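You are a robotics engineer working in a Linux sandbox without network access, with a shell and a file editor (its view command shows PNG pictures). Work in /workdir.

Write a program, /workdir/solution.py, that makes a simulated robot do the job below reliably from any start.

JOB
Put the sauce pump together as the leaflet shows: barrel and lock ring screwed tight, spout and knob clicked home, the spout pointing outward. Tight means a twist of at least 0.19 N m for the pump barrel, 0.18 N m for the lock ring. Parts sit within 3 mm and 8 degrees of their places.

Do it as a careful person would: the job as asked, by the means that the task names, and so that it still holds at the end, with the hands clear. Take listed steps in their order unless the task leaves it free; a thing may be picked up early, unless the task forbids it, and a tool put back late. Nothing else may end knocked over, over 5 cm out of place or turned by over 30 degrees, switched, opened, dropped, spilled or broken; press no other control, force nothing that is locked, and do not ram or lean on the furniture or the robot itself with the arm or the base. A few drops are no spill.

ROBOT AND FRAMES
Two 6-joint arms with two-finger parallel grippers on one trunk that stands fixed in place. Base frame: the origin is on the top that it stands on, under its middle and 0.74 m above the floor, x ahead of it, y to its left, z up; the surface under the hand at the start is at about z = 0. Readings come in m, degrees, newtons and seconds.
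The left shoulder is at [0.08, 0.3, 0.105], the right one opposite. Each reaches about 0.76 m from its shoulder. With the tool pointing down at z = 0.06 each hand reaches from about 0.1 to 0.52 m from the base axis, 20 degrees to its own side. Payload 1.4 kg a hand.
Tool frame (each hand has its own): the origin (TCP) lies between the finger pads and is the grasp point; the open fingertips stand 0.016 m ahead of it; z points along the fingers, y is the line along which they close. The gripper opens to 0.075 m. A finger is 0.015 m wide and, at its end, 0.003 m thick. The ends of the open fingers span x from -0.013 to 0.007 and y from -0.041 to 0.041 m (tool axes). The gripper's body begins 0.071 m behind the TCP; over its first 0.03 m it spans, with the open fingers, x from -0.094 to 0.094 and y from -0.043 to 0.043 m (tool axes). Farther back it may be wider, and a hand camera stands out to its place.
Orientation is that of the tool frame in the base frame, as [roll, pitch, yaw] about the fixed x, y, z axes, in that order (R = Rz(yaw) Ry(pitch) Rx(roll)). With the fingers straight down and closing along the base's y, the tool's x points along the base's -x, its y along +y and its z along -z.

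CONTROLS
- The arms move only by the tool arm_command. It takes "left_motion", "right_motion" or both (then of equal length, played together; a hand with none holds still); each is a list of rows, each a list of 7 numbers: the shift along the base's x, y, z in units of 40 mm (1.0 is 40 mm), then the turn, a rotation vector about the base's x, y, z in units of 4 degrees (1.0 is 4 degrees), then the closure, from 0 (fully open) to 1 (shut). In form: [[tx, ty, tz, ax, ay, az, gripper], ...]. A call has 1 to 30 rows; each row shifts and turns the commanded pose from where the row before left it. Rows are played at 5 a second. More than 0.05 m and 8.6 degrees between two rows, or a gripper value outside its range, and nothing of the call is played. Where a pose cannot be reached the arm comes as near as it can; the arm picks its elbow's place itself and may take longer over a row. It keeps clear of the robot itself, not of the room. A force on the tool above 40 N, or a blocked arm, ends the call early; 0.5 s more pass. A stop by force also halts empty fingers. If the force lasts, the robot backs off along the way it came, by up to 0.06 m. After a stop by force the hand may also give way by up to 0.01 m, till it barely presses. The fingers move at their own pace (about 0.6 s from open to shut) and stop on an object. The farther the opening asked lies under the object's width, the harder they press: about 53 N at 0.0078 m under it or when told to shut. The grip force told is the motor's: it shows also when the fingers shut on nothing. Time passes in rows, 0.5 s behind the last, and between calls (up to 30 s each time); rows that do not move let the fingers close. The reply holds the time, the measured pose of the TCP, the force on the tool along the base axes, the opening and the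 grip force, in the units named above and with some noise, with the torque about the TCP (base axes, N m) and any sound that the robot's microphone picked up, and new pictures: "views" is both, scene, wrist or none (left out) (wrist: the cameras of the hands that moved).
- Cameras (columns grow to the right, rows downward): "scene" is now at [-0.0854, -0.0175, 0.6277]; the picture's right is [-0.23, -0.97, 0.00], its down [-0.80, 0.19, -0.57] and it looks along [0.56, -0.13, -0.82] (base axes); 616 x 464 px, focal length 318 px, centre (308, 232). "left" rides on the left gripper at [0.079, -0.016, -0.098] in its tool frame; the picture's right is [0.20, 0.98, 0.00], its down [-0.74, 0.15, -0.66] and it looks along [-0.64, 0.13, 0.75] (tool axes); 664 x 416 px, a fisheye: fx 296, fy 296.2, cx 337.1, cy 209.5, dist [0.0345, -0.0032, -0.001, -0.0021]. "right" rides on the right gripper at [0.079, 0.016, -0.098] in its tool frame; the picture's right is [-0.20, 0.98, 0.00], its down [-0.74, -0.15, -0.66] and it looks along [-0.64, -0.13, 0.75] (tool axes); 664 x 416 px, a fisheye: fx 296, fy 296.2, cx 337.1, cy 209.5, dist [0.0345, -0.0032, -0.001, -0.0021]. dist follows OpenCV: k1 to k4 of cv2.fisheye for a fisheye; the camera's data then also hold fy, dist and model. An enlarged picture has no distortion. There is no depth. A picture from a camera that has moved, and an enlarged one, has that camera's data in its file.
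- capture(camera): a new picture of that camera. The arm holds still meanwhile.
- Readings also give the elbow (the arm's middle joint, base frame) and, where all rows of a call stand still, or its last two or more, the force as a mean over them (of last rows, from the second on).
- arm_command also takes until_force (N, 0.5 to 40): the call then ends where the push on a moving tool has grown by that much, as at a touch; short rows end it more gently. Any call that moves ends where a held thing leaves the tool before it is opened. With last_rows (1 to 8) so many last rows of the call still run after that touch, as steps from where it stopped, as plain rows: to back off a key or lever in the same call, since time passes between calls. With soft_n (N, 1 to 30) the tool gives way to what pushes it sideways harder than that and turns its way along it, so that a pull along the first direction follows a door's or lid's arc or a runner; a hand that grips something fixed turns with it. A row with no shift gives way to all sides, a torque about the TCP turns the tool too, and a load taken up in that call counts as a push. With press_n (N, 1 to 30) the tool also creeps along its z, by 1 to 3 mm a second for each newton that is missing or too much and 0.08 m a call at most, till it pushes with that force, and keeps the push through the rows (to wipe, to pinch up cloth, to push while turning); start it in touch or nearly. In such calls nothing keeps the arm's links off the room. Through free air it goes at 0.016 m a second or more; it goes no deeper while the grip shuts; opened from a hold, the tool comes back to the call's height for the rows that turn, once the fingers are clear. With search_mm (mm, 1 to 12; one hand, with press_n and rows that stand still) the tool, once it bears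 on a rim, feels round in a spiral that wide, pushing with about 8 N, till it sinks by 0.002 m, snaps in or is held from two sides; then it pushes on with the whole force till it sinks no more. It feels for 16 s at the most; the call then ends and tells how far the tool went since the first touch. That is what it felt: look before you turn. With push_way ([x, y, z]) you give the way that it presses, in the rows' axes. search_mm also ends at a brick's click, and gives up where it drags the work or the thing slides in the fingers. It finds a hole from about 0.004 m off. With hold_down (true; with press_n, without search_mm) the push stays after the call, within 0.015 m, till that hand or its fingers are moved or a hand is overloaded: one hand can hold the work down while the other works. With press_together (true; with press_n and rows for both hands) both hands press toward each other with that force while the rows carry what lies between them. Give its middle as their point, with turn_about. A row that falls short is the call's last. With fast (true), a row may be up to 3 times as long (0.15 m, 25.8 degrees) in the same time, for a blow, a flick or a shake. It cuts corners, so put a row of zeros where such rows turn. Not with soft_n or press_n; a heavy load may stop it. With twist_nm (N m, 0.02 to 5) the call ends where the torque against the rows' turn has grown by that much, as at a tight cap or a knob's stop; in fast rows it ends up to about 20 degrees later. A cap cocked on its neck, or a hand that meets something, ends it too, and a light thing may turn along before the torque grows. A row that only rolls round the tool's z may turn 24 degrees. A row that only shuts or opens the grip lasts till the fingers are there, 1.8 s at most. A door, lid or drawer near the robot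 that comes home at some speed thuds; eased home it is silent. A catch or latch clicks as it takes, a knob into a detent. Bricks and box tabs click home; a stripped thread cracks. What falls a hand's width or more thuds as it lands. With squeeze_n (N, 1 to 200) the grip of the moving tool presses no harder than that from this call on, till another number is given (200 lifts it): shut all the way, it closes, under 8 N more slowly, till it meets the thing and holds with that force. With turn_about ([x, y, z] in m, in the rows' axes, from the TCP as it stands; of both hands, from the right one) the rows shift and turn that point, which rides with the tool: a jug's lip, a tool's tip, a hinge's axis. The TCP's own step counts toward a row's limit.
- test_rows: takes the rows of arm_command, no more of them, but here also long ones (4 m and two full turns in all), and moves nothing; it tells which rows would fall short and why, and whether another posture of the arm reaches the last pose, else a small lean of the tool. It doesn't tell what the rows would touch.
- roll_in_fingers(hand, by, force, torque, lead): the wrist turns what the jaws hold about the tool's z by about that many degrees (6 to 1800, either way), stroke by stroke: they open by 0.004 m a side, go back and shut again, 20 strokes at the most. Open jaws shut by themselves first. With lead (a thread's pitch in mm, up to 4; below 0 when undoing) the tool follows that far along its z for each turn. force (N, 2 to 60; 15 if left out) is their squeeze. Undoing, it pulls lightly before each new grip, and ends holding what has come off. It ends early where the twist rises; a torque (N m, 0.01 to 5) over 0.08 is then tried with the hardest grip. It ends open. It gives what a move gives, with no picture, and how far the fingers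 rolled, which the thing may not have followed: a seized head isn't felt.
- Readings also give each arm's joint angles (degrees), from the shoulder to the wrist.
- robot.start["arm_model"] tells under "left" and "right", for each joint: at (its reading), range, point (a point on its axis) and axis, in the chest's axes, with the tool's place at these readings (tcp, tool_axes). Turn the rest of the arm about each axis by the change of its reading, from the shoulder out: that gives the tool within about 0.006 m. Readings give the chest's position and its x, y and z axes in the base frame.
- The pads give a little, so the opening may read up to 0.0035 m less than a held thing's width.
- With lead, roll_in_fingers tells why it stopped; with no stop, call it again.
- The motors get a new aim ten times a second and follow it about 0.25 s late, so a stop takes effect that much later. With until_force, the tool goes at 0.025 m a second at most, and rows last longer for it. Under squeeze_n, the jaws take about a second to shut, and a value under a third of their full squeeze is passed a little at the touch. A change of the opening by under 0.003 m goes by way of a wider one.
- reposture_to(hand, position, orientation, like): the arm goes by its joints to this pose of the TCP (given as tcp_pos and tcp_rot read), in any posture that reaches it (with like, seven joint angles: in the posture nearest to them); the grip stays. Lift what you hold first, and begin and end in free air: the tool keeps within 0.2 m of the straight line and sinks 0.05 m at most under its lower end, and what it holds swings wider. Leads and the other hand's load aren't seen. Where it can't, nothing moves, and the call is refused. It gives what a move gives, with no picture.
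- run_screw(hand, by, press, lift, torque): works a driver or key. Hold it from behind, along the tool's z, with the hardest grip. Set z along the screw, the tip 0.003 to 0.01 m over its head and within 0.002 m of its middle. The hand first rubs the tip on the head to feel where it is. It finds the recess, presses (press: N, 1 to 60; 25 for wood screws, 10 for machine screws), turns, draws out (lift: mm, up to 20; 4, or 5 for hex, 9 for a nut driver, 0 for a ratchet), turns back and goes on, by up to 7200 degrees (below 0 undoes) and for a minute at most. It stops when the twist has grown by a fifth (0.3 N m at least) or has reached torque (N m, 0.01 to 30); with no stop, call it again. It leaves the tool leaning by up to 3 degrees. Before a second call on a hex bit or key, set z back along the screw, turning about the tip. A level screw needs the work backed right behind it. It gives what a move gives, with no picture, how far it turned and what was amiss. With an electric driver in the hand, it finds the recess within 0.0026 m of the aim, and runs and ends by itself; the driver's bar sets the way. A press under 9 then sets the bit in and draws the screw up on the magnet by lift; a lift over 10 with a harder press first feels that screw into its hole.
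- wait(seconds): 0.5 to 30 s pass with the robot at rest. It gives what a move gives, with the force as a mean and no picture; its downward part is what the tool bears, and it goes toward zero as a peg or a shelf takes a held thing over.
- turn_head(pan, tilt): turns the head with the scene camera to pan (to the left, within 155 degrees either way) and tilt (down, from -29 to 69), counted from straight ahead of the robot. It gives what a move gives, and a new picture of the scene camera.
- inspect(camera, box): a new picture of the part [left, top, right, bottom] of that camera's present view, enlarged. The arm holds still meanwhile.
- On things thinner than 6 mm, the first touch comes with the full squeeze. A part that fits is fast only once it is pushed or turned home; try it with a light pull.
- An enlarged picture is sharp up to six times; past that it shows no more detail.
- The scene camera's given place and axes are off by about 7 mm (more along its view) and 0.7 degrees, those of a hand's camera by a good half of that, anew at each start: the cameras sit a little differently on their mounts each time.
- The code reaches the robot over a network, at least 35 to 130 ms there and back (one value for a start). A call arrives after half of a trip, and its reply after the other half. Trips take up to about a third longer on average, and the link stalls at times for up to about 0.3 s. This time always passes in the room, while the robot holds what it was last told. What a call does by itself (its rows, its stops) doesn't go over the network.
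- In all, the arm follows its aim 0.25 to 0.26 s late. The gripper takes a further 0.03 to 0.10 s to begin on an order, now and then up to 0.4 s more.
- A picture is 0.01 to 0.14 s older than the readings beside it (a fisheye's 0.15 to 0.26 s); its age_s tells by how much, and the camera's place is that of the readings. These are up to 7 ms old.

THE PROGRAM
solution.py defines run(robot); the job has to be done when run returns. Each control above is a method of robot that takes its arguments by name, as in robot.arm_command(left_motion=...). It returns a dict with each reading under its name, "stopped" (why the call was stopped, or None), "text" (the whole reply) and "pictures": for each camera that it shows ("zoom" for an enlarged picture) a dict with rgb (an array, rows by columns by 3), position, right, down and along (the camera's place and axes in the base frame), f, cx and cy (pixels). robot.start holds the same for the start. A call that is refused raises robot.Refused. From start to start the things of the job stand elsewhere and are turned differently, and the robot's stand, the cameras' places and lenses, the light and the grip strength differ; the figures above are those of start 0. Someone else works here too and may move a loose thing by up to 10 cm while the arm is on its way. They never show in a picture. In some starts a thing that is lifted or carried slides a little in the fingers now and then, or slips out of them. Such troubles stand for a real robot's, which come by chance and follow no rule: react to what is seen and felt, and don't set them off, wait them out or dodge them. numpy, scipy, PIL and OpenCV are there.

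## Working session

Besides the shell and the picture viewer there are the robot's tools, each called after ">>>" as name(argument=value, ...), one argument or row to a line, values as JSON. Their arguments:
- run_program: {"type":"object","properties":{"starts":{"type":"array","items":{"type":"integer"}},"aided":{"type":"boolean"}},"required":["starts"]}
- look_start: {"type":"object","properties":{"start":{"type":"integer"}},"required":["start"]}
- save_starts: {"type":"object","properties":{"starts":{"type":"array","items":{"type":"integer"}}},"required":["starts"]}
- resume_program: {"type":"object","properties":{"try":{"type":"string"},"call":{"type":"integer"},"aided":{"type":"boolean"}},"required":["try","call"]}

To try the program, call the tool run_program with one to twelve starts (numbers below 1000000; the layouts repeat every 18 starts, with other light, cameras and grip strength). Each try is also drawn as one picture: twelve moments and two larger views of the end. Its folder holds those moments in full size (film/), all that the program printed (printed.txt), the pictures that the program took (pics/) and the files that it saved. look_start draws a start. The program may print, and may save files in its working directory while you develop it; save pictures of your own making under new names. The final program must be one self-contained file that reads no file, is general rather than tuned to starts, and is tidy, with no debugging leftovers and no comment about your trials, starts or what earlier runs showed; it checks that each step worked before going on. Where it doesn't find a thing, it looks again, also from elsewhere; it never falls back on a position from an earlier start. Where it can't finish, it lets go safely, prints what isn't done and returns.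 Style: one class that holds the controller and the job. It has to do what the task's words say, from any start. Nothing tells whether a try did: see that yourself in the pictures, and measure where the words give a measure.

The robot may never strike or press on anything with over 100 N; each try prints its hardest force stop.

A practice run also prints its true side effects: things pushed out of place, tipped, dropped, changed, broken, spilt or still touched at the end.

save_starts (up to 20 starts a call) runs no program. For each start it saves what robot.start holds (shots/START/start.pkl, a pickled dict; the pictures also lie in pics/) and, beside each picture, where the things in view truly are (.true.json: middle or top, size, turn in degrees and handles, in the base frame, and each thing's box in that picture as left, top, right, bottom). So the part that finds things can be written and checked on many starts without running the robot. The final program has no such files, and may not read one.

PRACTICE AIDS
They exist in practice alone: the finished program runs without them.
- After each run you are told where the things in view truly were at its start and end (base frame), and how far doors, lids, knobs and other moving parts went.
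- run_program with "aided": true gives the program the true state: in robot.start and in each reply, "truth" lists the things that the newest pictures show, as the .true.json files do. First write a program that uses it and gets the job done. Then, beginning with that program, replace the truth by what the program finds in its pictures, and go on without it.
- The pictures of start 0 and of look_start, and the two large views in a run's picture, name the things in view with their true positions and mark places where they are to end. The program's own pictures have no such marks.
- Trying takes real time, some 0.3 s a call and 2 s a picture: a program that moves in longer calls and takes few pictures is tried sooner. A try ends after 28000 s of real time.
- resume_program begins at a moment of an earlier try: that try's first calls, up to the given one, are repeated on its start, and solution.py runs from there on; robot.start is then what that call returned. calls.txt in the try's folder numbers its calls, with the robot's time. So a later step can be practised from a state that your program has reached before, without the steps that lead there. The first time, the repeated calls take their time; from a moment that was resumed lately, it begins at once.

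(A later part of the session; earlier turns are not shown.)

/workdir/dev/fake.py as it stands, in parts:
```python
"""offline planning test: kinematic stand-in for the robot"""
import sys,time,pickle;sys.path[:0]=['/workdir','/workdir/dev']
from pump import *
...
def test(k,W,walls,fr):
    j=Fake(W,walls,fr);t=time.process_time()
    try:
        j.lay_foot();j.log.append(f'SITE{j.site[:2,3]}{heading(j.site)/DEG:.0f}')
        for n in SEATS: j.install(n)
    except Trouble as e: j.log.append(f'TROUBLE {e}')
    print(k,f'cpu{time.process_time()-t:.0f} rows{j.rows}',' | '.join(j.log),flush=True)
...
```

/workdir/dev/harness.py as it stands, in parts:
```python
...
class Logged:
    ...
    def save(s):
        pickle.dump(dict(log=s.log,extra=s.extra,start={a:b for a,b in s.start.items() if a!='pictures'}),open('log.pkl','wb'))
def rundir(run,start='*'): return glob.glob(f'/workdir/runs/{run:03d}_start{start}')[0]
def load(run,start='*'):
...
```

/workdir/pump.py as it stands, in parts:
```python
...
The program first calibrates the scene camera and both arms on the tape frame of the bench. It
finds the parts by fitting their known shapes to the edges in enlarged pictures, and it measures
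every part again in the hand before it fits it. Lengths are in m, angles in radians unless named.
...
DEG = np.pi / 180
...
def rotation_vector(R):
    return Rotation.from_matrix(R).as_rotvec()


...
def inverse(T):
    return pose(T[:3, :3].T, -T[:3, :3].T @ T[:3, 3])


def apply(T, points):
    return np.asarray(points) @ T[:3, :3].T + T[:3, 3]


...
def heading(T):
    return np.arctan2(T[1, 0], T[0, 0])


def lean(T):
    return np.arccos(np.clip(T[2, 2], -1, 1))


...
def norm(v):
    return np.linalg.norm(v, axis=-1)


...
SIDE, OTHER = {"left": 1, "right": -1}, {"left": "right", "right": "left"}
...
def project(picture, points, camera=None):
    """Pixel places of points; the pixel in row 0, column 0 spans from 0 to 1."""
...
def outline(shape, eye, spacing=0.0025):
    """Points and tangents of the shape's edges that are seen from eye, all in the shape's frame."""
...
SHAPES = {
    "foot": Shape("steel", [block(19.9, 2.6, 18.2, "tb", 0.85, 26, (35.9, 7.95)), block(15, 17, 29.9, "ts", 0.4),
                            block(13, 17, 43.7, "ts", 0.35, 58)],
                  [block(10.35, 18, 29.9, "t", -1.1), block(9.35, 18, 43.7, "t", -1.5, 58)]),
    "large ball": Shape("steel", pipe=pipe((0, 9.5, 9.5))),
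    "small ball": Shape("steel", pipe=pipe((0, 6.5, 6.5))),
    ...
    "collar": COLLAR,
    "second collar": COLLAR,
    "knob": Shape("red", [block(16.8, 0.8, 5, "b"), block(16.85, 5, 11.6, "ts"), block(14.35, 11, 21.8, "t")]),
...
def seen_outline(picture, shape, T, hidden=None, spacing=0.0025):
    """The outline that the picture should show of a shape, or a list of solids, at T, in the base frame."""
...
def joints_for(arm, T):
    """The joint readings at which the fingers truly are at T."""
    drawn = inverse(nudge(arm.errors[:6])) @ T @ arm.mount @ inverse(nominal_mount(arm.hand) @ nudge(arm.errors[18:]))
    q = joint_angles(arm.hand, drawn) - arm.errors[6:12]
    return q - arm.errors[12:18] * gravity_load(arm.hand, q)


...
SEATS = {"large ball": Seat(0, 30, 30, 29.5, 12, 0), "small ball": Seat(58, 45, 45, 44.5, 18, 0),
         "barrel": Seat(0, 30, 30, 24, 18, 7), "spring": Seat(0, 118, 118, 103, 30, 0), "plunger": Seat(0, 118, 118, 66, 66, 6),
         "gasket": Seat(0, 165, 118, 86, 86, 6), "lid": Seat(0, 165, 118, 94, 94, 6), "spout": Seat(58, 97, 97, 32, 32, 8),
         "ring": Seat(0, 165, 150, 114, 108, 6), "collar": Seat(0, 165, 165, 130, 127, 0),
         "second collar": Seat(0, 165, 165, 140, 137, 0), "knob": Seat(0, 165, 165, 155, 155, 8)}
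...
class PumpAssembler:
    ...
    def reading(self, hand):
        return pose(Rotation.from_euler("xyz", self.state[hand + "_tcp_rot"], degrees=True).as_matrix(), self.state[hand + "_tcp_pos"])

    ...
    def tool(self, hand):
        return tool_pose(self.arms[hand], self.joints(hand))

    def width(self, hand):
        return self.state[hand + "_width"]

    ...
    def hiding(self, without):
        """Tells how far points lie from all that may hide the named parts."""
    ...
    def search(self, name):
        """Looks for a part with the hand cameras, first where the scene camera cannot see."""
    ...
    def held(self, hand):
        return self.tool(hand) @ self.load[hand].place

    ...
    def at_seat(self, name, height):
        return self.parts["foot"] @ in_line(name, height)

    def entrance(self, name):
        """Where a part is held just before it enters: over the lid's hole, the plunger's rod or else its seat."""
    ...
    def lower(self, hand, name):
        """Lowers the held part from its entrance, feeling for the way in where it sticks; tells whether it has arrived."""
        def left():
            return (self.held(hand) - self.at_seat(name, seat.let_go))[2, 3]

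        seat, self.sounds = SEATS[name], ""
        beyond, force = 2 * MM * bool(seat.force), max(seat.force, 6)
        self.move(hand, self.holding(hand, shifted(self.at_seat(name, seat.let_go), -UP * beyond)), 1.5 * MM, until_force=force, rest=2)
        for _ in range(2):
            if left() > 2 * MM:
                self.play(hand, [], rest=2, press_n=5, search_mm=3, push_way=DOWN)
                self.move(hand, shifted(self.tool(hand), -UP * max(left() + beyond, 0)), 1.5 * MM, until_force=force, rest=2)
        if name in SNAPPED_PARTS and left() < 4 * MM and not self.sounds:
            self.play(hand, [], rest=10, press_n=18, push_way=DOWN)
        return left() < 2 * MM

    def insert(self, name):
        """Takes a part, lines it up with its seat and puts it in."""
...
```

```bash
cd /workdir && df -h . | tail -1; du -sh runs; cp dev/rig.py old/rig_ctx5.py; cat > dev/rig.py <<'E'
"""dev only: logging, checkpoints and resuming"""
import sys,os,time,glob,pickle,traceback
sys.path[:0]=['/workdir','/workdir/dev']
import pump
from pump import *
from harness import Logged,rundir
np.set_printoptions(precision=2,suppress=True,linewidth=220)
P=PumpAssembler
def overlay(p,shape,T,size=360,label=''):
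    eye=p['pose'][:3,3];u=project(p,apply(T,outline(shape,apply(inverse(T),eye))[0]))
    h,w=p['rgb'].shape[:2];v=u.clip(0,[w,h]);c=(v.max(0)+v.min(0))/2;k=max(np.ptp(v,axis=0).max()*0.7,20)
    a=size/2/k;M=np.array([[a,0,size/2-(c[0]-.5)*a-.5],[0,a,size/2-(c[1]-.5)*a-.5]])
    im=cv2.warpAffine(p['rgb'],M,(size,size),flags=cv2.INTER_CUBIC).clip(0,255).astype(np.uint8)
    for v in (u-c)*a+size/2-.5: cv2.circle(im,tuple(int(x*16) for x in np.clip(v,-99,999)),14,(0,255,255),-1,cv2.LINE_AA,4)
    cv2.putText(im,label,(3,14),0,.45,(255,255,0),1,cv2.LINE_AA)
    return im
class Rig(P):
    def __init__(s,robot,resume=None):
        s.robot=Logged(robot);P.__init__(s,s.robot);s.out=open('log.txt','w');s.skip=0;s.step=0;s.notes=[];s.quiet=False;s.poses={}
        if resume:
            d=rundir(resume[0],resume[2] if len(resume)>2 else '*')
            n,state,lens=pickle.load(open(f'{d}/cp_{resume[1]}.pkl','rb'))
            s.__dict__.update(state);s.robot.n=n;s.skip,s.step=s.step,0
            drift=max(norm(np.array(robot.start[h+'_tcp_pos'])-s.state[h+'_tcp_pos']) for h in SIDE)
            s.state=robot.start;s.robot.start=dict(robot.start,pictures=lens);print('resumed at',n,'drift',drift)
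    def say(s,*a): print(f'[{s.robot.n}]',*a,file=s.out,flush=True)
    def checkpoint(s,name):
        st={k:v for k,v in s.__dict__.items() if k not in('robot','out','poses')};st['state']={k:v for k,v in s.state.items() if k!='pictures'}
        lens={c:dict(p,rgb=np.zeros(np.shape(p['rgb'])[:2],bool)) for c,p in s.robot.start['pictures'].items()}
        pickle.dump((s.robot.n,st,lens),open(f'cp_{name}.pkl','wb'));s.say(f'## checkpoint {name} clock {s.state["clock"]} cpu {time.process_time():.0f}')
    def persist(s,step,*a):
        if s.step>=s.skip:
            s.checkpoint('_'.join([step.__name__,*a]).replace('install_','').replace(' ','_'))
            def logged(*a):
                try: step(*a)
                except Trouble as t:
                    s.say('TROUBLE',t,[f.name for f in traceback.extract_tb(t.__traceback__)][1:]);raise
            ok=P.persist(s,logged,*a)
        else: ok=True
        s.step+=1;return ok
    def call(s,name,**k):
        r=P.call(s,name,**k)
        if r.get('stopped') or r.get('heard') or 'search_mm' in k:
            s.say('   !',{a:b for a,b in k.items() if 'motion' not in a},[l[:150] for l in r['text'].split('\n') if not l.startswith(('left_','right_','clock','chest','head','truth'))])
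        return r
    def picture(s,camera,box=None):
        p=P.picture(s,camera,box);p['n']=s.robot.n
        s.poses[s.robot.n]=dict(pose=p['pose'],parts=dict(s.parts),fitted=dict(s.fitted),site=s.site,load=dict(s.load),tools={h:s.tool(h) for h in SIDE},widths={h:s.width(h) for h in SIDE})
        return p
    def show(s,h,label=''):
        st=s.state;s.say(label,f'p {s.tool(h)[:3,3]*1e3} F {st.get(h+"_mean force",st[h+"_force"])} M {st[h+"_moment"]} w {st[h+"_width"]*1e3:.1f}')
    def report(s,picture,name,T,U,sc):
        s.say(f'  fit {name} {sc:.2f} at {U[:3,3]*1e3} d {(U-T)[:3,3]*1e3} w {rotation_vector(U[:3,:3]@T[:3,:3].T)/DEG}')
        cv2.imwrite(f'fit_{s.robot.n:04d}_{name.replace(" ","_")}.jpg',overlay(picture,SHAPES[name],U,label=f'{s.robot.n} {name} {sc:.2f}')[...,::-1])
    def fit(s,picture,name,T,spread,pivot=None):
        U,sc=P.fit(s,picture,name,T,spread,pivot)
        if not s.quiet: s.report(picture,name,T,U,sc)
        return U,sc
    def fit_widely(s,picture,name,T,*a):
        s.quiet=True;U,sc=P.fit_widely(s,picture,name,T,*a);s.quiet=False;s.report(picture,name,T,U,sc);return U,sc
    def fit_pump(s,picture,focus,spread):
        real=pump.locate
        def spy(picture,solids,T,*a):
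            U,sc=real(picture,solids,T,*a)
            s.say(f'  pump {sc:.2f} at {U[:3,3]*1e3} {heading(U)/DEG:.1f} d {(apply(U@inverse(T),focus)-focus)*1e3} w {rotation_vector(U[:3,:3]@T[:3,:3].T)/DEG}')
            im=picture['rgb'].clip(0,255).astype(np.uint8)[...,::-1].copy()
            dots=[(seen_outline(picture,solids,U,s.hiding(s.fitted))[0],(255,255,0))]+[(seen_outline(picture,SHAPES[l.name],s.held(h),s.hiding([l.name]))[0],(0,255,0)) for h,l in s.load.items() if l]
            for pts,c in dots:
                for v in project(picture,pts)-.5: cv2.circle(im,tuple(int(x*16) for x in v),14,c,-1,cv2.LINE_AA,4)
            cv2.putText(im,f'{s.robot.n} {sc:.2f}',(3,18),0,.6,(0,255,255),1,cv2.LINE_AA);cv2.imwrite(f'pump_{s.robot.n:04d}.jpg',im)
            return U,sc
        pump.locate=spy
        try: return P.fit_pump(s,picture,focus,spread)
        finally: pump.locate=real
    def find(s,picture,name,spots):
        real=pump.find_standing
        def spy(*a):
            T,sc=real(*a);s.say(f'  find {name} {sc:.2f}','' if T is None else f'{T[:2,3]*1e3} {heading(T)/DEG:.0f}');return T,sc
        pump.find_standing=spy
        try: return P.find(s,picture,name,spots)
        finally: pump.find_standing=real
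    def pick(s,h,n,a):
        s.say(f'PICK {n} {h} tilt {180-lean(a.tool)/DEG:.0f} merit {a.merit:.1f} at {a.place[:2,3]*1e3}');P.pick(s,h,n,a)
    def hover_load(s,h,a):
        s.say(f'BRING merit {a.merit:.1f} to {a.place[:3,3]*1e3} q {joints_for(s.arms[h],a.tool)/DEG}');P.hover_load(s,h,a)
    def lower(s,h,n):
        s.say(f'  aligned {(s.held(h)-s.entrance(n))[:3,3]*1e3} lean {lean(s.held(h))/DEG:.1f}');ok=P.lower(s,h,n)
        s.show(h,f'LOWER {n} {ok} {(s.held(h)-s.at_seat(n,SEATS[n].let_go))[:3,3]*1e3} {s.sounds}');return ok
    def turn(s,h,axis,angle,step,**o):
        t=P.turn(s,h,axis,angle,step,**o)
        if o: s.show(h,f'STROKE {h} {t/DEG:.0f} of {angle/DEG:.0f} tilt {180-lean(s.tool(h))/DEG:.0f}')
        return t
    def confirm(s,n):
        try: P.confirm(s,n)
        finally: s.truth({'ring':'lock','second collar':'collar'}.get(n,n),'foot')
    def truth(s,*names):
        if 'truth' not in s.state: return
        s.picture('scene')
        s.say('  T:',' | '.join(f"{t['name']} {np.array(t['centre'])*1e3} y{t['yaw']} t{t['tilt']} z{np.array(t['foot_top_z'])*1e3}" for t in s.state.get('truth',[]) if any(n in t['name'] for n in names)))
def guarded(job,f=P.assemble):
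    try: f(job)
    except Exception: traceback.print_exc(file=sys.stdout);traceback.print_exc(file=job.out)
    job.checkpoint('end');job.robot.extra=job.poses;job.robot.save();print('calls',job.robot.n,'clock',job.state['clock'],'cpu',round(time.process_time()))
E
cat > solution.py <<'E'
import sys; sys.path.insert(0,'/workdir/dev')
from rig import *
def run(robot): guarded(Rig(robot))
E
cp solution.py dev/full.py; python3 -c "import solution"
```

```text
/dev/vda        252G  3.1G   79G   4% /
1.2G	runs
```

>>> run_program(
  starts=[0,1,2,3,4,5],
  aided=true,
)

```text
start 0: the program ran to its end; ended at 1341 s after 684 calls; force stops 0; side effects: none; picture: runs/036_start0/film.png
truly, at the start (base frame, m): valve foot middle [0.172, 0.018, 0.022], turned -99.0 degrees; large ball middle [0.241, -0.008, 0.01], turned -103.0 degrees; small ball middle [0.322, -0.217, 0.007], turned 2.0 degrees; return spring middle [0.173, -0.191, 0.018], turned -171.0 degrees; plunger middle [0.254, -0.063, 0.05], turned -151.0 degrees; lid gasket middle [0.319, 0.005, 0.004], turned 174.0 degrees; pump lid middle [0.426, 0.031, 0.007], turned -89.0 degrees; portion collar middle [0.406, -0.236, 0.005], turned -87.0 degrees; portion collar middle [0.352, -0.323, 0.005], turned 129.0 degrees; pump barrel middle [0.283, 0.142, 0.05], turned 43.0 degrees; spout tube middle [0.403, -0.129, 0.068], turned 6.0 degrees; lock ring middle [0.521, -0.269, 0.009], turned 26.0 degrees; plunger knob middle [0.273, -0.35, 0.012], turned 17.0 degrees; jet strainer middle [0.391, -0.453, 0.016], turned 90.0 degrees; jet strainer middle [0.347, -0.453, 0.016], turned 90.0 degrees; jet strainer middle [0.303, -0.453, 0.016], turned 90.0 degrees
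truly, at the end (base frame, m): valve foot middle [0.178, 0.047, 0.022], turned 92.0 degrees; large ball middle [0.178, 0.021, 0.028], turned -85.0 degrees; small ball middle [0.177, 0.079, 0.025], turned 124.0 degrees; plunger middle [0.179, 0.021, 0.116], turned -134.0 degrees; pump lid middle [0.178, 0.046, 0.101], turned 91.0 degrees; portion collar middle [0.179, 0.021, 0.132], turned -27.0 degrees; portion collar middle [0.179, 0.021, 0.142], turned -154.0 degrees; pump barrel middle [0.179, 0.021, 0.068], turned 14.0 degrees; spout tube middle [0.176, 0.105, 0.097], turned 92.0 degrees; lock ring middle [0.179, 0.021, 0.117], turned 93.0 degrees; plunger knob middle [0.179, 0.021, 0.167], turned 109.0 degrees; jet strainer middle [0.259, -0.497, 0.016], turned 90.0 degrees; jet strainer middle [0.259, -0.453, 0.016], turned 90.0 degrees; spray header middle [0.305, -0.72, 0.02], turned -90.0 degrees; jet strainer middle [0.303, -0.497, 0.016], turned 90.0 degrees; jet strainer middle [0.303, -0.453, 0.016], turned 90.0 degrees
The pump is put together.
calls 684 clock 1339.3 cpu 141

start 1: the program ran to its end; ended at 1081 s after 607 calls; force stops 0; side effects: none; picture: runs/036_start1/film.png
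truly, at the start (base frame, m): valve foot middle [0.092, 0.024, 0.022], turned -84.0 degrees; large ball middle [0.457, -0.112, 0.01], turned 165.0 degrees; return spring middle [0.324, 0.254, 0.018], turned 120.0 degrees; plunger middle [0.393, 0.336, 0.05], turned -78.0 degrees; lid gasket middle [0.235, 0.356, 0.004], turned -82.0 degrees; pump lid middle [0.412, 0.216, 0.007], turned -92.0 degrees; portion collar middle [0.388, -0.167, 0.005], turned -70.0 degrees; portion collar middle [0.31, 0.098, 0.005], turned 8.0 degrees; pump barrel middle [0.341, 0.503, 0.05], turned 44.0 degrees; spout tube middle [0.398, 0.028, 0.068], turned 37.0 degrees; lock ring middle [0.242, 0.111, 0.009], turned -104.0 degrees; plunger knob middle [0.312, 0.147, 0.012], turned -10.0 degrees; jet strainer middle [0.391, -0.297, 0.016], turned 90.0 degrees; jet strainer middle [0.391, -0.253, 0.016], turned 90.0 degrees; jet strainer middle [0.347, -0.297, 0.016], turned 90.0 degrees; jet strainer middle [0.347, -0.253, 0.016], turned 90.0 degrees
truly, at the end (base frame, m): valve foot middle [0.176, -0.05, 0.022], turned 56.0 degrees; large ball middle [0.161, -0.072, 0.028], turned -70.0 degrees; small ball middle [0.195, -0.024, 0.025], turned -117.0 degrees; return spring middle [0.162, -0.072, 0.048], turned 37.0 degrees; plunger middle [0.162, -0.071, 0.116], turned -158.0 degrees; lid gasket middle [0.161, -0.071, 0.09], turned 146.0 degrees; pump lid middle [0.412, 0.216, 0.007], turned -92.0 degrees; portion collar middle [0.388, -0.167, 0.005], turned -70.0 degrees; portion collar middle [0.31, 0.098, 0.005], turned 8.0 degrees; pump barrel middle [0.162, -0.071, 0.068], turned -79.0 degrees; spout tube middle [0.398, 0.028, 0.068], turned 37.0 degrees; lock ring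 middle [0.242, 0.111, 0.009], turned -104.0 degrees; plunger knob middle [0.312, 0.147, 0.012], turned -10.0 degrees; kitchen scale middle [-0.26, -0.97, 0.169], turned 180.0 degrees; spray header middle [0.305, -0.52, 0.02], turned -90.0 degrees
Trouble: arm_command was refused: row 10 steps farther than a row can; nothing moved.
Trouble: arm_command was refused: row 10 steps farther than a row can; nothing moved.
Trouble: arm_command was refused: row 10 steps farther than a row can; nothing moved.
Trouble: arm_command was refused: row 10 steps farther than a row can; nothing moved.
Trouble: arm_command was refused: row 10 steps farther than a row can; nothing moved.
Not done: fitting the lid, fitting the spout, fitting the ring, fitting the collar, fitting the second collar, fitting the knob.
calls 607 clock 1081.3 cpu 162

start 2: the program ran to its end; ended at 1322 s after 694 calls; force stops 0; side effects: none; picture: runs/036_start2/film.png
truly, at the start (base frame, m): valve foot middle [0.139, 0.083, 0.022], turned -96.0 degrees; large ball middle [0.172, -0.049, 0.01], turned 118.0 degrees; small ball middle [0.295, -0.04, 0.007], turned -74.0 degrees; return spring middle [0.178, -0.105, 0.018], turned -111.0 degrees; plunger middle [0.454, 0.206, 0.05], turned 48.0 degrees; lid gasket middle [0.332, 0.041, 0.004], turned 168.0 degrees; pump lid middle [0.403, -0.084, 0.007], turned 9.0 degrees; portion collar middle [0.228, -0.088, 0.005], turned -74.0 degrees; portion collar middle [0.318, -0.267, 0.005], turned 172.0 degrees; pump barrel middle [0.212, 0.198, 0.05], turned -109.0 degrees; spout tube middle [0.41, -0.205, 0.068], turned 0.0 degrees; lock ring middle [0.414, -0.289, 0.009], turned 174.0 degrees; plunger knob middle [0.317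, -0.329, 0.012], turned -163.0 degrees; drying block middle [0.33, -0.205, 0.017], turned -90.0 degrees; jet strainer middle [0.391, -0.453, 0.016], turned 90.0 degrees; jet strainer middle [0.347, -0.453, 0.016], turned 90.0 degrees
truly, at the end (base frame, m): valve foot middle [0.177, 0.049, 0.022], turned 92.0 degrees; large ball middle [0.178, 0.023, 0.028], turned 115.0 degrees; small ball middle [0.176, 0.08, 0.025], turned -89.0 degrees; return spring middle [0.179, 0.022, 0.048], turned -125.0 degrees; plunger middle [0.178, 0.022, 0.116], turned 4.0 degrees; pump lid middle [0.177, 0.047, 0.101], turned 92.0 degrees; portion collar middle [0.179, 0.023, 0.132], turned -27.0 degrees; portion collar middle [0.179, 0.022, 0.142], turned 174.0 degrees; pump barrel middle [0.178, 0.023, 0.068], turned -122.0 degrees; spout tube middle [0.176, 0.107, 0.097], turned 92.0 degrees; lock ring middle [0.178, 0.023, 0.117], turned -136.0 degrees; plunger knob middle [0.178, 0.022, 0.167], turned -85.0 degrees; jet strainer middle [0.259, -0.497, 0.016], turned 90.0 degrees; jet strainer middle [0.259, -0.453, 0.016], turned 90.0 degrees; spray header middle [0.305, -0.72, 0.02], turned -90.0 degrees; jet strainer middle [0.303, -0.497, 0.016], turned 90.0 degrees
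The pump is put together.
calls 694 clock 1320.2 cpu 145

start 3: the program ran to its end; ended at 1406 s after 731 calls; force stops 0; side effects: none; picture: runs/036_start3/film.png
truly, at the start (base frame, m): valve foot middle [0.464, 0.354, 0.022], turned 74.0 degrees; large ball middle [0.313, -0.046, 0.01], turned 102.0 degrees; small ball middle [0.331, 0.14, 0.007], turned 60.0 degrees; return spring middle [0.146, 0.094, 0.018], turned -84.0 degrees; plunger middle [0.258, 0.377, 0.05], turned -100.0 degrees; lid gasket middle [0.189, -0.019, 0.004], turned -144.0 degrees; pump lid middle [0.435, 0.159, 0.007], turned -81.0 degrees; portion collar middle [0.216, 0.146, 0.005], turned 33.0 degrees; portion collar middle [0.226, 0.071, 0.005], turned -170.0 degrees; pump barrel middle [0.07, 0.149, 0.05], turned -98.0 degrees; spout tube middle [0.427, -0.14, 0.068], turned -5.0 degrees; lock ring middle [0.274, 0.21, 0.009], turned -100.0 degrees; plunger knob middle [0.338, 0.08, 0.012], turned -109.0 degrees; jet strainer middle [0.391, -0.353, 0.016], turned 90.0 degrees; jet strainer middle [0.347, -0.353, 0.016], turned 90.0 degrees; jet strainer middle [0.391, -0.397, 0.016], turned 90.0 degrees
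truly, at the end (base frame, m): valve foot middle [0.145, -0.042, 0.022], turned 121.0 degrees; large ball middle [0.158, -0.063, 0.028], turned 125.0 degrees; small ball middle [0.129, -0.014, 0.025], turned 30.0 degrees; return spring middle [0.158, -0.064, 0.048], turned -88.0 degrees; plunger middle [0.159, -0.064, 0.116], turned -174.0 degrees; lid gasket middle [0.159, -0.064, 0.09], turned -129.0 degrees; pump lid middle [0.146, -0.043, 0.101], turned 119.0 degrees; portion collar middle [0.159, -0.064, 0.142], turned 3.0 degrees; portion collar middle [0.159, -0.064, 0.132], turned 145.0 degrees; pump barrel middle [0.159, -0.064, 0.068], turned -95.0 degrees; spout tube middle [0.116, 0.008, 0.097], turned 122.0 degrees; lock ring middle [0.159, -0.064, 0.118], turned -151.0 degrees; plunger knob middle [0.159, -0.064, 0.167], turned -96.0 degrees; spray header middle [0.305, -0.62, 0.02], turned -90.0 degrees; jet strainer middle [0.259, -0.397, 0.016], turned 90.0 degrees
Trouble: the pump is not where it was.
The pump is put together.
calls 731 clock 1404.5 cpu 154

start 4: the program ran to its end; ended at 1330 s after 711 calls; force stops 0; side effects: none; picture: runs/036_start4/film.png
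truly, at the start (base frame, m): valve foot middle [0.258, 0.014, 0.022], turned 73.0 degrees; large ball middle [0.181, -0.294, 0.01], turned -118.0 degrees; small ball middle [0.399, -0.11, 0.007], turned 90.0 degrees; return spring middle [0.29, 0.111, 0.018], turned 134.0 degrees; plunger middle [0.384, 0.287, 0.05], turned -32.0 degrees; lid gasket middle [0.201, 0.212, 0.004], turned 65.0 degrees; pump lid middle [0.369, 0.072, 0.007], turned -92.0 degrees; portion collar middle [0.18, -0.041, 0.005], turned -172.0 degrees; portion collar middle [0.181, 0.008, 0.005], turned 122.0 degrees; pump barrel middle [0.292, 0.219, 0.05], turned 48.0 degrees; spout tube middle [0.331, -0.173, 0.068], turned 1.0 degrees; lock ring middle [0.003, -0.127, 0.009], turned 60.0 degrees; plunger knob middle [0.364, -0.041, 0.012], turned -44.0 degrees; jet strainer middle [0.341, -0.403, 0.016], turned 90.0 degrees; jet strainer middle [0.297, -0.403, 0.016], turned 90.0 degrees; jet strainer middle [0.341, -0.447, 0.016], turned 90.0 degrees
truly, at the end (base frame, m): valve foot middle [0.267, -0.001, 0.022], turned 56.0 degrees; small ball middle [0.285, 0.026, 0.025], turned -41.0 degrees; return spring middle [0.252, -0.021, 0.048], turned 143.0 degrees; lid gasket middle [0.252, -0.022, 0.09], turned 26.0 degrees; pump lid middle [0.267, -0.002, 0.101], turned 56.0 degrees; portion collar middle [0.253, -0.022, 0.132], turned 140.0 degrees; portion collar middle [0.253, -0.022, 0.142], turned 119.0 degrees; pump barrel middle [0.253, -0.022, 0.068], turned -9.0 degrees; spout tube middle [0.3, 0.048, 0.097], turned 56.0 degrees; lock ring middle [0.253, -0.022, 0.118], turned -14.0 degrees; plunger knob middle [0.253, -0.022, 0.167], turned -108.0 degrees; spray header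 middle [0.255, -0.67, 0.02], turned -90.0 degrees; jet strainer middle [0.209, -0.447, 0.016], turned 90.0 degrees; jet strainer middle [0.209, -0.403, 0.016], turned 90.0 degrees; jet strainer middle [0.253, -0.447, 0.016], turned 90.0 degrees; jet strainer middle [0.253, -0.403, 0.016], turned 90.0 degrees
The pump is put together.
calls 711 clock 1328.2 cpu 148

start 5: the program ran to its end; ended at 1616 s after 861 calls; force stops 0; side effects: none; picture: runs/036_start5/film.png
truly, at the start (base frame, m): valve foot middle [0.298, 0.014, 0.022], turned -136.0 degrees; large ball middle [0.198, 0.149, 0.01], turned 86.0 degrees; small ball middle [0.336, 0.17, 0.007], turned -145.0 degrees; return spring middle [0.497, 0.331, 0.018], turned -135.0 degrees; plunger middle [0.304, 0.31, 0.05], turned -173.0 degrees; lid gasket middle [0.138, 0.044, 0.004], turned 102.0 degrees; pump lid middle [0.443, 0.137, 0.007], turned -88.0 degrees; portion collar middle [0.186, -0.04, 0.005], turned -126.0 degrees; portion collar middle [0.215, -0.211, 0.005], turned 174.0 degrees; pump barrel middle [0.281, 0.173, 0.05], turned -167.0 degrees; spout tube middle [0.449, -0.13, 0.068], turned 2.0 degrees; lock ring middle [0.42, -0.025, 0.009], turned -109.0 degrees; plunger knob middle [0.268, -0.271, 0.012], turned 168.0 degrees; jet strainer middle [0.391, -0.353, 0.016], turned 90.0 degrees; jet strainer middle [0.347, -0.353, 0.016], turned 90.0 degrees; jet strainer middle [0.391, -0.397, 0.016], turned 90.0 degrees
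truly, at the end (base frame, m): valve foot middle [0.216, 0.029, 0.022], turned 87.0 degrees; large ball middle [0.214, 0.002, 0.028], turned 103.0 degrees; lid gasket middle [0.215, 0.004, 0.09], turned -140.0 degrees; pump lid middle [0.216, 0.027, 0.101], turned 87.0 degrees; portion collar middle [0.215, 0.003, 0.132], turned -172.0 degrees; portion collar middle [0.215, 0.003, 0.142], turned -172.0 degrees; pump barrel middle [0.215, 0.003, 0.068], turned 161.0 degrees; spout tube middle [0.219, 0.087, 0.097], turned 89.0 degrees; lock ring middle [0.215, 0.003, 0.117], turned -137.0 degrees; plunger knob middle [0.215, 0.002, 0.167], turned -120.0 degrees; spray header middle [0.305, -0.62, 0.02], turned -90.0 degrees
Trouble: the foot is not where it was.
Trouble: the barrel does not come tight.
The pump is put together.
calls 861 clock 1614.7 cpu 199
```

View /workdir/runs/036_start0/film.png

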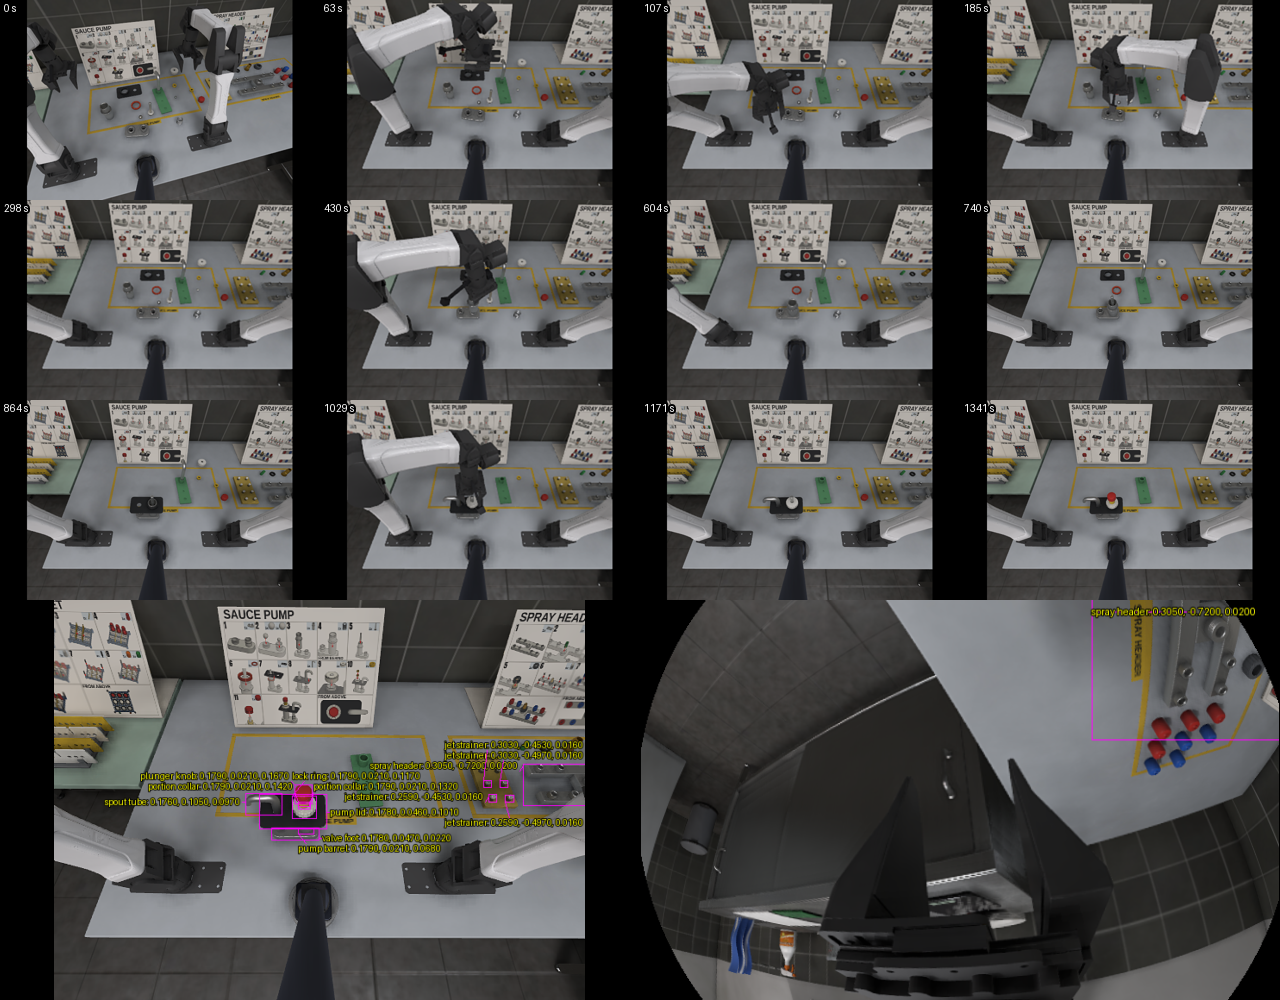

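```bash
cd /workdir
for s in 0 1 2 3 4 5; do echo "== $s"; grep -h "LOWER\|TROUBLE\|search_mm" runs/036_start$s/log.txt | sed 's/ M \[.*//; s/ p \[[^]]*\]//' | cut -c1-170; done
```

```text
== 0
[176] LOWER large ball True [-0.46 -0.09  0.39]  F [0.06, 0.68, -0.29]
[206] LOWER small ball True [ 0.22 -0.66  1.1 ]  F [0.6, 1.27, 0.46]
[236] LOWER barrel True [0.01 0.02 0.79]  F [-0.3, 0.4, -0.4]
[343]    ! {'press_n': 5, 'search_mm': 3, 'push_way': [0.0, 0.0, -1.0]} ["right joints allow a turn about the tool's z of: [120.0, -120.0]", 'the right tool went since th
[344] LOWER spring True [ 0.8  -1.72 -3.9 ]  F [-1.89, 0.98, 9.41]
[376] LOWER plunger True [ 0.18 -1.51  0.45]  F [-0.6, -1.0, 1.4]
[407] LOWER gasket True [-0.59 -1.2   0.08]  F [0.42, 2.99, 4.2]
[439] LOWER lid True [-0.37 -0.51  0.82]  F [1.04, -0.91, 3.64]
[469] LOWER spout True [0.61 0.94 0.65] snap F [-1.4, -2.3, -3.4]
[500] LOWER ring True [ 1.08 -1.4   0.06]  F [0.1, 3.0, 2.7]
[618] LOWER collar True [-0.86 -0.42 -0.54]  F [-0.12, -0.71, -0.7]
[648] LOWER second collar True [-1.04 -1.34 -1.17]  F [1.32, 2.95, 1.63]
[678] LOWER knob True [ 0.3   1.57 -3.53] snap F [-0.5, -1.65, 17.21]
== 1
[178] LOWER large ball True [-1.31  0.05  1.24]  F [0.19, -0.64, -0.32]
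[209] LOWER small ball True [-0.31 -0.98  0.12]  F [0.2, 0.63, 0.61]
[239] LOWER barrel True [-1.15  0.49  1.9 ]  F [1.6, -2.2, 1.3]
[359]    ! {'press_n': 5, 'search_mm': 3, 'push_way': [0.0, 0.0, -1.0]} ["left joints allow a turn about the tool's z of: [120.0, -120.0]", 'the left tool went since the 
[360] LOWER spring True [-0.88  0.33 -1.95]  F [0.46, 1.52, 5.07]
[389] LOWER plunger True [0.62 1.13 1.86]  F [0.5, -3.3, 2.9]
[419] LOWER gasket True [0.6  1.85 1.12]  F [-0.3, 0.0, -0.8]
[439] TROUBLE arm_command was refused: row 10 steps farther than a row can; nothing moved ['install', 'insert', 'hover_load', 'hover_load', 'hover', 'travel', 'play', 'ca
[478] TROUBLE arm_command was refused: row 10 steps farther than a row can; nothing moved ['install', 'insert', 'hover_load', 'hover_load', 'hover', 'travel', 'play', 'ca
[517] TROUBLE arm_command was refused: row 10 steps farther than a row can; nothing moved ['install', 'insert', 'hover_load', 'hover_load', 'hover', 'travel', 'play', 'ca
[556] TROUBLE arm_command was refused: row 10 steps farther than a row can; nothing moved ['install', 'insert', 'hover_load', 'hover_load', 'hover', 'travel', 'play', 'ca
[596] TROUBLE arm_command was refused: row 10 steps farther than a row can; nothing moved ['install', 'insert', 'hover_load', 'hover_load', 'hover', 'travel', 'play', 'ca
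== 2
[181] LOWER large ball True [ 0.19 -0.51  0.62]  F [-0.57, -0.79, 0.23]
[221] LOWER small ball True [-0.72  0.54  0.61]  F [0.25, -0.19, 1.0]
[251] LOWER barrel True [0.15 0.32 0.63]  F [0.1, -0.1, 0.4]
[357] LOWER spring True [-0.75  0.49 -1.52]  F [0.8, -1.45, 0.64]
[388] LOWER plunger True [0.34 0.88 0.95]  F [-1.1, 1.2, -0.5]
[418] LOWER gasket True [-0.    0.41  0.08]  F [0.6, -0.5, 0.4]
[448] LOWER lid True [ 0.46 -1.3   0.46]  F [1.0, -1.3, 0.3]
[479] LOWER spout True [1.08 0.02 0.41] snap F [-0.15, 1.13, 5.42]
[510] LOWER ring True [ 0.35 -0.8   0.11]  F [-0.6, 1.9, 3.1]
[628] LOWER collar True [ 1.16 -0.23 -1.72]  F [0.71, 2.18, 1.13]
[658] LOWER second collar True [ 0.75 -0.08 -1.47]  F [0.56, 2.01, 0.99]
[688] LOWER knob True [-0.03  1.24 -1.29] snap F [0.24, 1.76, 4.93]
== 3
[174] LOWER large ball True [-0.3  -0.75 -0.18]  F [-0.23, -0.22, 0.42]
[204] LOWER small ball True [-0.28 -0.24  0.98]  F [0.12, -0.78, 0.66]
[234] LOWER barrel True [-1.01  0.27  0.86]  F [0.8, -3.8, 2.4]
[343] LOWER spring True [-0.25 -0.58 -0.42]  F [0.28, 1.21, 0.8]
[374] LOWER plunger True [0.45 1.97 0.79]  F [-0.1, 1.5, -1.2]
[405] LOWER gasket True [ 1.14 -1.05  0.11]  F [-0.7, -1.4, -1.3]
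[437] LOWER lid True [0.46 1.45 0.86]  F [-0.2, 0.0, 1.0]
[468] LOWER spout True [ 0.85  0.65 -0.84] snap F [-0.09, 0.76, 3.31]
[500]    ! {'press_n': 5, 'search_mm': 3, 'push_way': [0.0, 0.0, -1.0]} ["left joints allow a turn about the tool's z of: [120.0, -120.0]", 'the left tool went since the 
[502]    ! {'press_n': 5, 'search_mm': 3, 'push_way': [0.0, 0.0, -1.0]} ["left joints allow a turn about the tool's z of: [120.0, -120.0]", 'the left tool went since the 
[503] LOWER ring False [ 2.19 -6.02 38.49]  F [0.6, 2.0, 0.9]
[520] LOWER ring True [-0.1   2.07  0.5 ]  F [2.0, -1.8, 2.1]
[593] TROUBLE the pump is not where it was ['install', 'screw', 'regrip', 'fit_pump', 'fit_pump']
[664] LOWER collar True [-0.46 -1.08 -0.32]  F [0.51, 1.09, 1.06]
[694] LOWER second collar True [-0.67 -0.55  1.23]  F [0.87, 1.7, 1.0]
[724]    ! {'press_n': 5, 'search_mm': 3, 'push_way': [0.0, 0.0, -1.0]} ["right joints allow a turn about the tool's z of: [120.0, -130.0]", 'the right tool went since th
[725] LOWER knob True [ 0.45  0.83 -1.92] snap F [-0.33, -0.28, 0.78]
== 4
[166] LOWER large ball True [-0.5  -0.52  0.57]  F [0.29, 0.66, 0.17]
[197] LOWER small ball True [-0.24 -0.67  1.14]  F [0.66, 1.02, 1.11]
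[227] LOWER barrel True [0.06 0.6  0.45]  F [-0.2, -2.8, 0.9]
[346] LOWER spring True [-1.14  0.03 -0.73]  F [1.12, 1.56, 0.41]
[377] LOWER plunger True [-0.59  0.26  0.12]  F [0.8, -1.5, 2.6]
[407] LOWER gasket True [ 0.02 -1.31  0.05]  F [1.6, 0.4, 0.5]
[462] LOWER lid True [-0.73 -0.09  0.39]  F [0.7, -0.1, 0.9]
[493] LOWER spout True [-0.41 -0.85 -0.36] snap F [-0.9, -0.8, 1.6]
[526] LOWER ring True [-1.23 -1.24 -0.25]  F [-1.3, -2.4, -1.9]
[642] LOWER collar True [-1.15 -0.73 -1.9 ]  F [1.93, 1.74, 1.37]
[673] LOWER second collar True [ 0.12 -0.13 -0.64]  F [0.81, 1.46, 1.16]
[705] LOWER knob True [ 1.71  2.37 -6.96] snap F [-3.18, -3.6, 16.39]
== 5
[134] TROUBLE the foot is not where it was ['lay_foot', 'fetch', 'pick', 'pick']
[229] LOWER large ball True [-0.32 -0.02 -0.04]  F [0.31, 0.24, 0.01]
[259] LOWER small ball True [ 0.25 -0.3   0.17]  F [0.01, 0.61, 0.64]
[290]    ! {'press_n': 5, 'search_mm': 3, 'push_way': [0.0, 0.0, -1.0]} ["left joints allow a turn about the tool's z of: [130.0, -110.0]", 'the left tool went since the 
[291] LOWER barrel True [-1.59 -0.49  0.52]  F [1.11, -1.9, 9.25]
[440] TROUBLE the barrel does not come tight ['install', 'screw']
[513] LOWER spring True [0.43 0.94 0.08]  F [0.02, -0.68, 0.89]
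[544] LOWER plunger True [0.16 1.22 0.67]  F [-1.6, 1.8, -2.3]
[574] LOWER gasket True [0.45 0.94 0.1 ]  F [-0.5, 1.0, -0.4]
[607]    ! {'press_n': 5, 'search_mm': 3, 'push_way': [0.0, 0.0, -1.0]} ["left joints allow a turn about the tool's z of: [80.0, -160.0]", 'the left tool went since the f
[608] LOWER lid True [-0.23  0.21  0.52]  F [-0.8, 0.9, -0.8]
[640] LOWER spout True [-0.22  1.02  0.29] snap F [0.56, -1.12, 2.98]
[672]    ! {'press_n': 5, 'search_mm': 3, 'push_way': [0.0, 0.0, -1.0]} ["left joints allow a turn about the tool's z of: [130.0, -110.0]", 'the left tool went since the 
[673] LOWER ring True [ 0.76  0.95 -1.3 ]  F [-2.18, 3.88, 10.36]
[793] LOWER collar True [ 0.14  0.66 -1.34]  F [0.92, -2.21, 1.25]
[824] LOWER second collar True [ 0.39  0.93 -1.19]  F [0.11, -0.32, 0.37]
[855] LOWER knob True [-1.15  0.8  -1.27] snap F [0.56, -0.27, -0.44]
```

```bash
cd /workdir && ls -l --time-style=full-iso runs/036_start*/log.pkl runs/036_start0/solution.py | awk '{print $7,$9}'; for s in 0 1 2 3 4 5; do echo "== $s"; python3 - $s <<'E'
import sys,re
out=[];hd=None
for l in open(f'/workdir/runs/036_start{sys.argv[1]}/log.txt'):
    m=re.search(r'pump (\S+) at \[.*?\] (\S+) d',l)
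    if m: hd=m.group(2);sc=m.group(1)
    m=re.search(r'STROKE (\w)\w+ (\S+) of (\S+) tilt (\d+) p \[.*? (\S+)\s*\] F \[(.*?)\] M \[(.*?)\]',l)
    if m: out.append(f"h{hd} {m.group(1)}{m.group(4)} {m.group(2)[1:]}/{m.group(3)[1:]} F{float(m.group(6).split(',')[2]):.0f} M{m.group(7).split(',')[2].strip()};")
    if ('## check' in l or 'TROUBLE' in l) and out: print(' '.join(out));out=[]
E
done
```

```text
23:10:15.055556740 runs/036_start0/log.pkl
22:50:12.752692525 runs/036_start0/solution.py
23:06:19.211567331 runs/036_start1/log.pkl
23:10:08.299557043 runs/036_start2/log.pkl
23:12:22.655551009 runs/036_start3/log.pkl
23:10:41.635555546 runs/036_start4/log.pkl
23:16:13.295540651 runs/036_start5/log.pkl
== 0
h90.0 l0 180/180 F9 M0.11; h90.1 l1 179/180 F9 M0.08; h90.0 l1 180/180 F7 M0.04; h90.1 l0 180/180 F8 M0.04; h90.0 l0 180/180 F8 M0.04; h89.6 l0 177/180 F-0 M-0.12; h90.5 l1 27/45 F2 M-0.05;
h89.8 l5 179/180 F7 M0.03; h90.1 l6 180/180 F7 M0.02; h90.0 l5 180/180 F7 M0.02; h90.1 l6 180/180 F8 M0.06; h90.1 l6 180/180 F7 M0.03; h90.0 l6 179/180 F8 M0.03; h90.0 l5 8/180 F3 M-0.19; h91.4 l6 3/45 F4 M-0.03;
== 1
h70.2 r0 179/180 F7 M0.0; h69.9 r1 180/180 F9 M0.04; h69.5 r0 180/180 F7 M0.05; h68.5 r0 180/180 F7 M-0.02; h67.4 r1 180/180 F7 M0.01; h62.7 r1 180/180 F8 M0.1; h61.4 r1 6/180 F1 M-0.11; h59.5 r1 18/45 F2 M-0.01;
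== 2
h89.8 l0 179/180 F9 M0.05; h89.6 l0 180/180 F8 M0.05; h89.5 l1 180/180 F9 M0.07; h89.6 l0 180/180 F8 M0.08; h89.5 l0 180/180 F6 M0.02; h89.4 l1 165/180 F-0 M-0.15; h91.6 l1 21/45 F2 M-0.04;
h90.8 l5 180/180 F9 M0.04; h90.8 l5 180/180 F10 M0.02; h90.9 l6 180/180 F8 M0.01; h90.8 l5 180/180 F7 M0.05; h90.8 l6 179/180 F9 M-0.01; h90.7 l6 179/180 F8 M0.06; h90.7 l5 8/180 F3 M-0.12; h91.5 l6 4/45 F1 M-0.06;
== 3
h110.0 r0 179/180 F7 M0.04; h110.0 r0 180/180 F8 M0.06; h109.8 r0 180/180 F8 M0.06; h109.8 r0 179/180 F8 M0.07; h108.1 r0 180/180 F9 M0.0; h107.5 r0 161/180 F-1 M-0.09; h104.9 r1 16/45 F-0 M-0.12;
h106.6 r5 180/180 F7 M0.04; h106.7 r5 180/180 F9 M0.0; h106.6 r5 180/180 F8 M0.04; h106.4 r6 180/180 F8 M0.06; h106.3 r6 180/180 F6 M0.02; h106.0 r5 179/180 F8 M0.06;
h117.8 r10 8/180 F-0 M-0.14; h119.4 r11 7/45 F5 M-0.05;
== 4
h73.0 r1 179/180 F7 M0.08; h73.1 r1 180/180 F8 M0.04; h72.8 r0 180/180 F8 M0.02; h71.6 r1 180/180 F9 M0.02; h70.9 r0 180/180 F7 M0.03; h70.9 r1 180/180 F9 M0.06; h70.7 r0 14/180 F4 M-0.12; h69.3 r1 14/45 F7 M-0.02;
h69.9 r5 179/180 F8 M0.02; h69.9 r5 180/180 F9 M0.02; h69.9 r5 180/180 F7 M0.04; h69.7 r5 180/180 F8 M0.04; h69.7 r5 180/180 F6 M-0.06; h69.5 r6 180/180 F8 M0.01; h69.1 r4 42/180 F2 M-0.09; h67.4 r6 9/45 F7 M-0.03;
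== 5
h90.6 l0 180/180 F8 M0.02; h90.5 l1 180/180 F9 M0.09; h90.4 l1 179/180 F8 M0.06; h90.6 l0 180/180 F8 M0.05; h90.7 l1 180/180 F9 M0.07; h90.1 l1 179/180 F8 M0.01; h90.1 l1 180/180 F9 M0.03; h89.8 l1 179/180 F7 M0.03; h89.6 l1 180/180 F7 M-0.03; h89.4 l1 180/180 F8 M0.05; h89.8 l1 180/180 F8 M0.01; h90.4 l0 180/180 F9 M0.09; h90.2 l0 55/180 F2 M-0.07;
h91.9 l0 1/180 F3 M-0.05; h91.9 l1 11/45 F1 M-0.1;
h92.0 l0 180/180 F9 M0.04; h92.1 l0 180/180 F9 M0.07; h92.1 l1 180/180 F9 M0.03; h92.1 l0 180/180 F8 M-0.01; h92.1 l0 180/180 F9 M0.0; h92.0 l1 179/180 F9 M0.12; h92.0 l0 3/180 F3 M-0.1; h87.7 l1 8/45 F3 M0.0;
```

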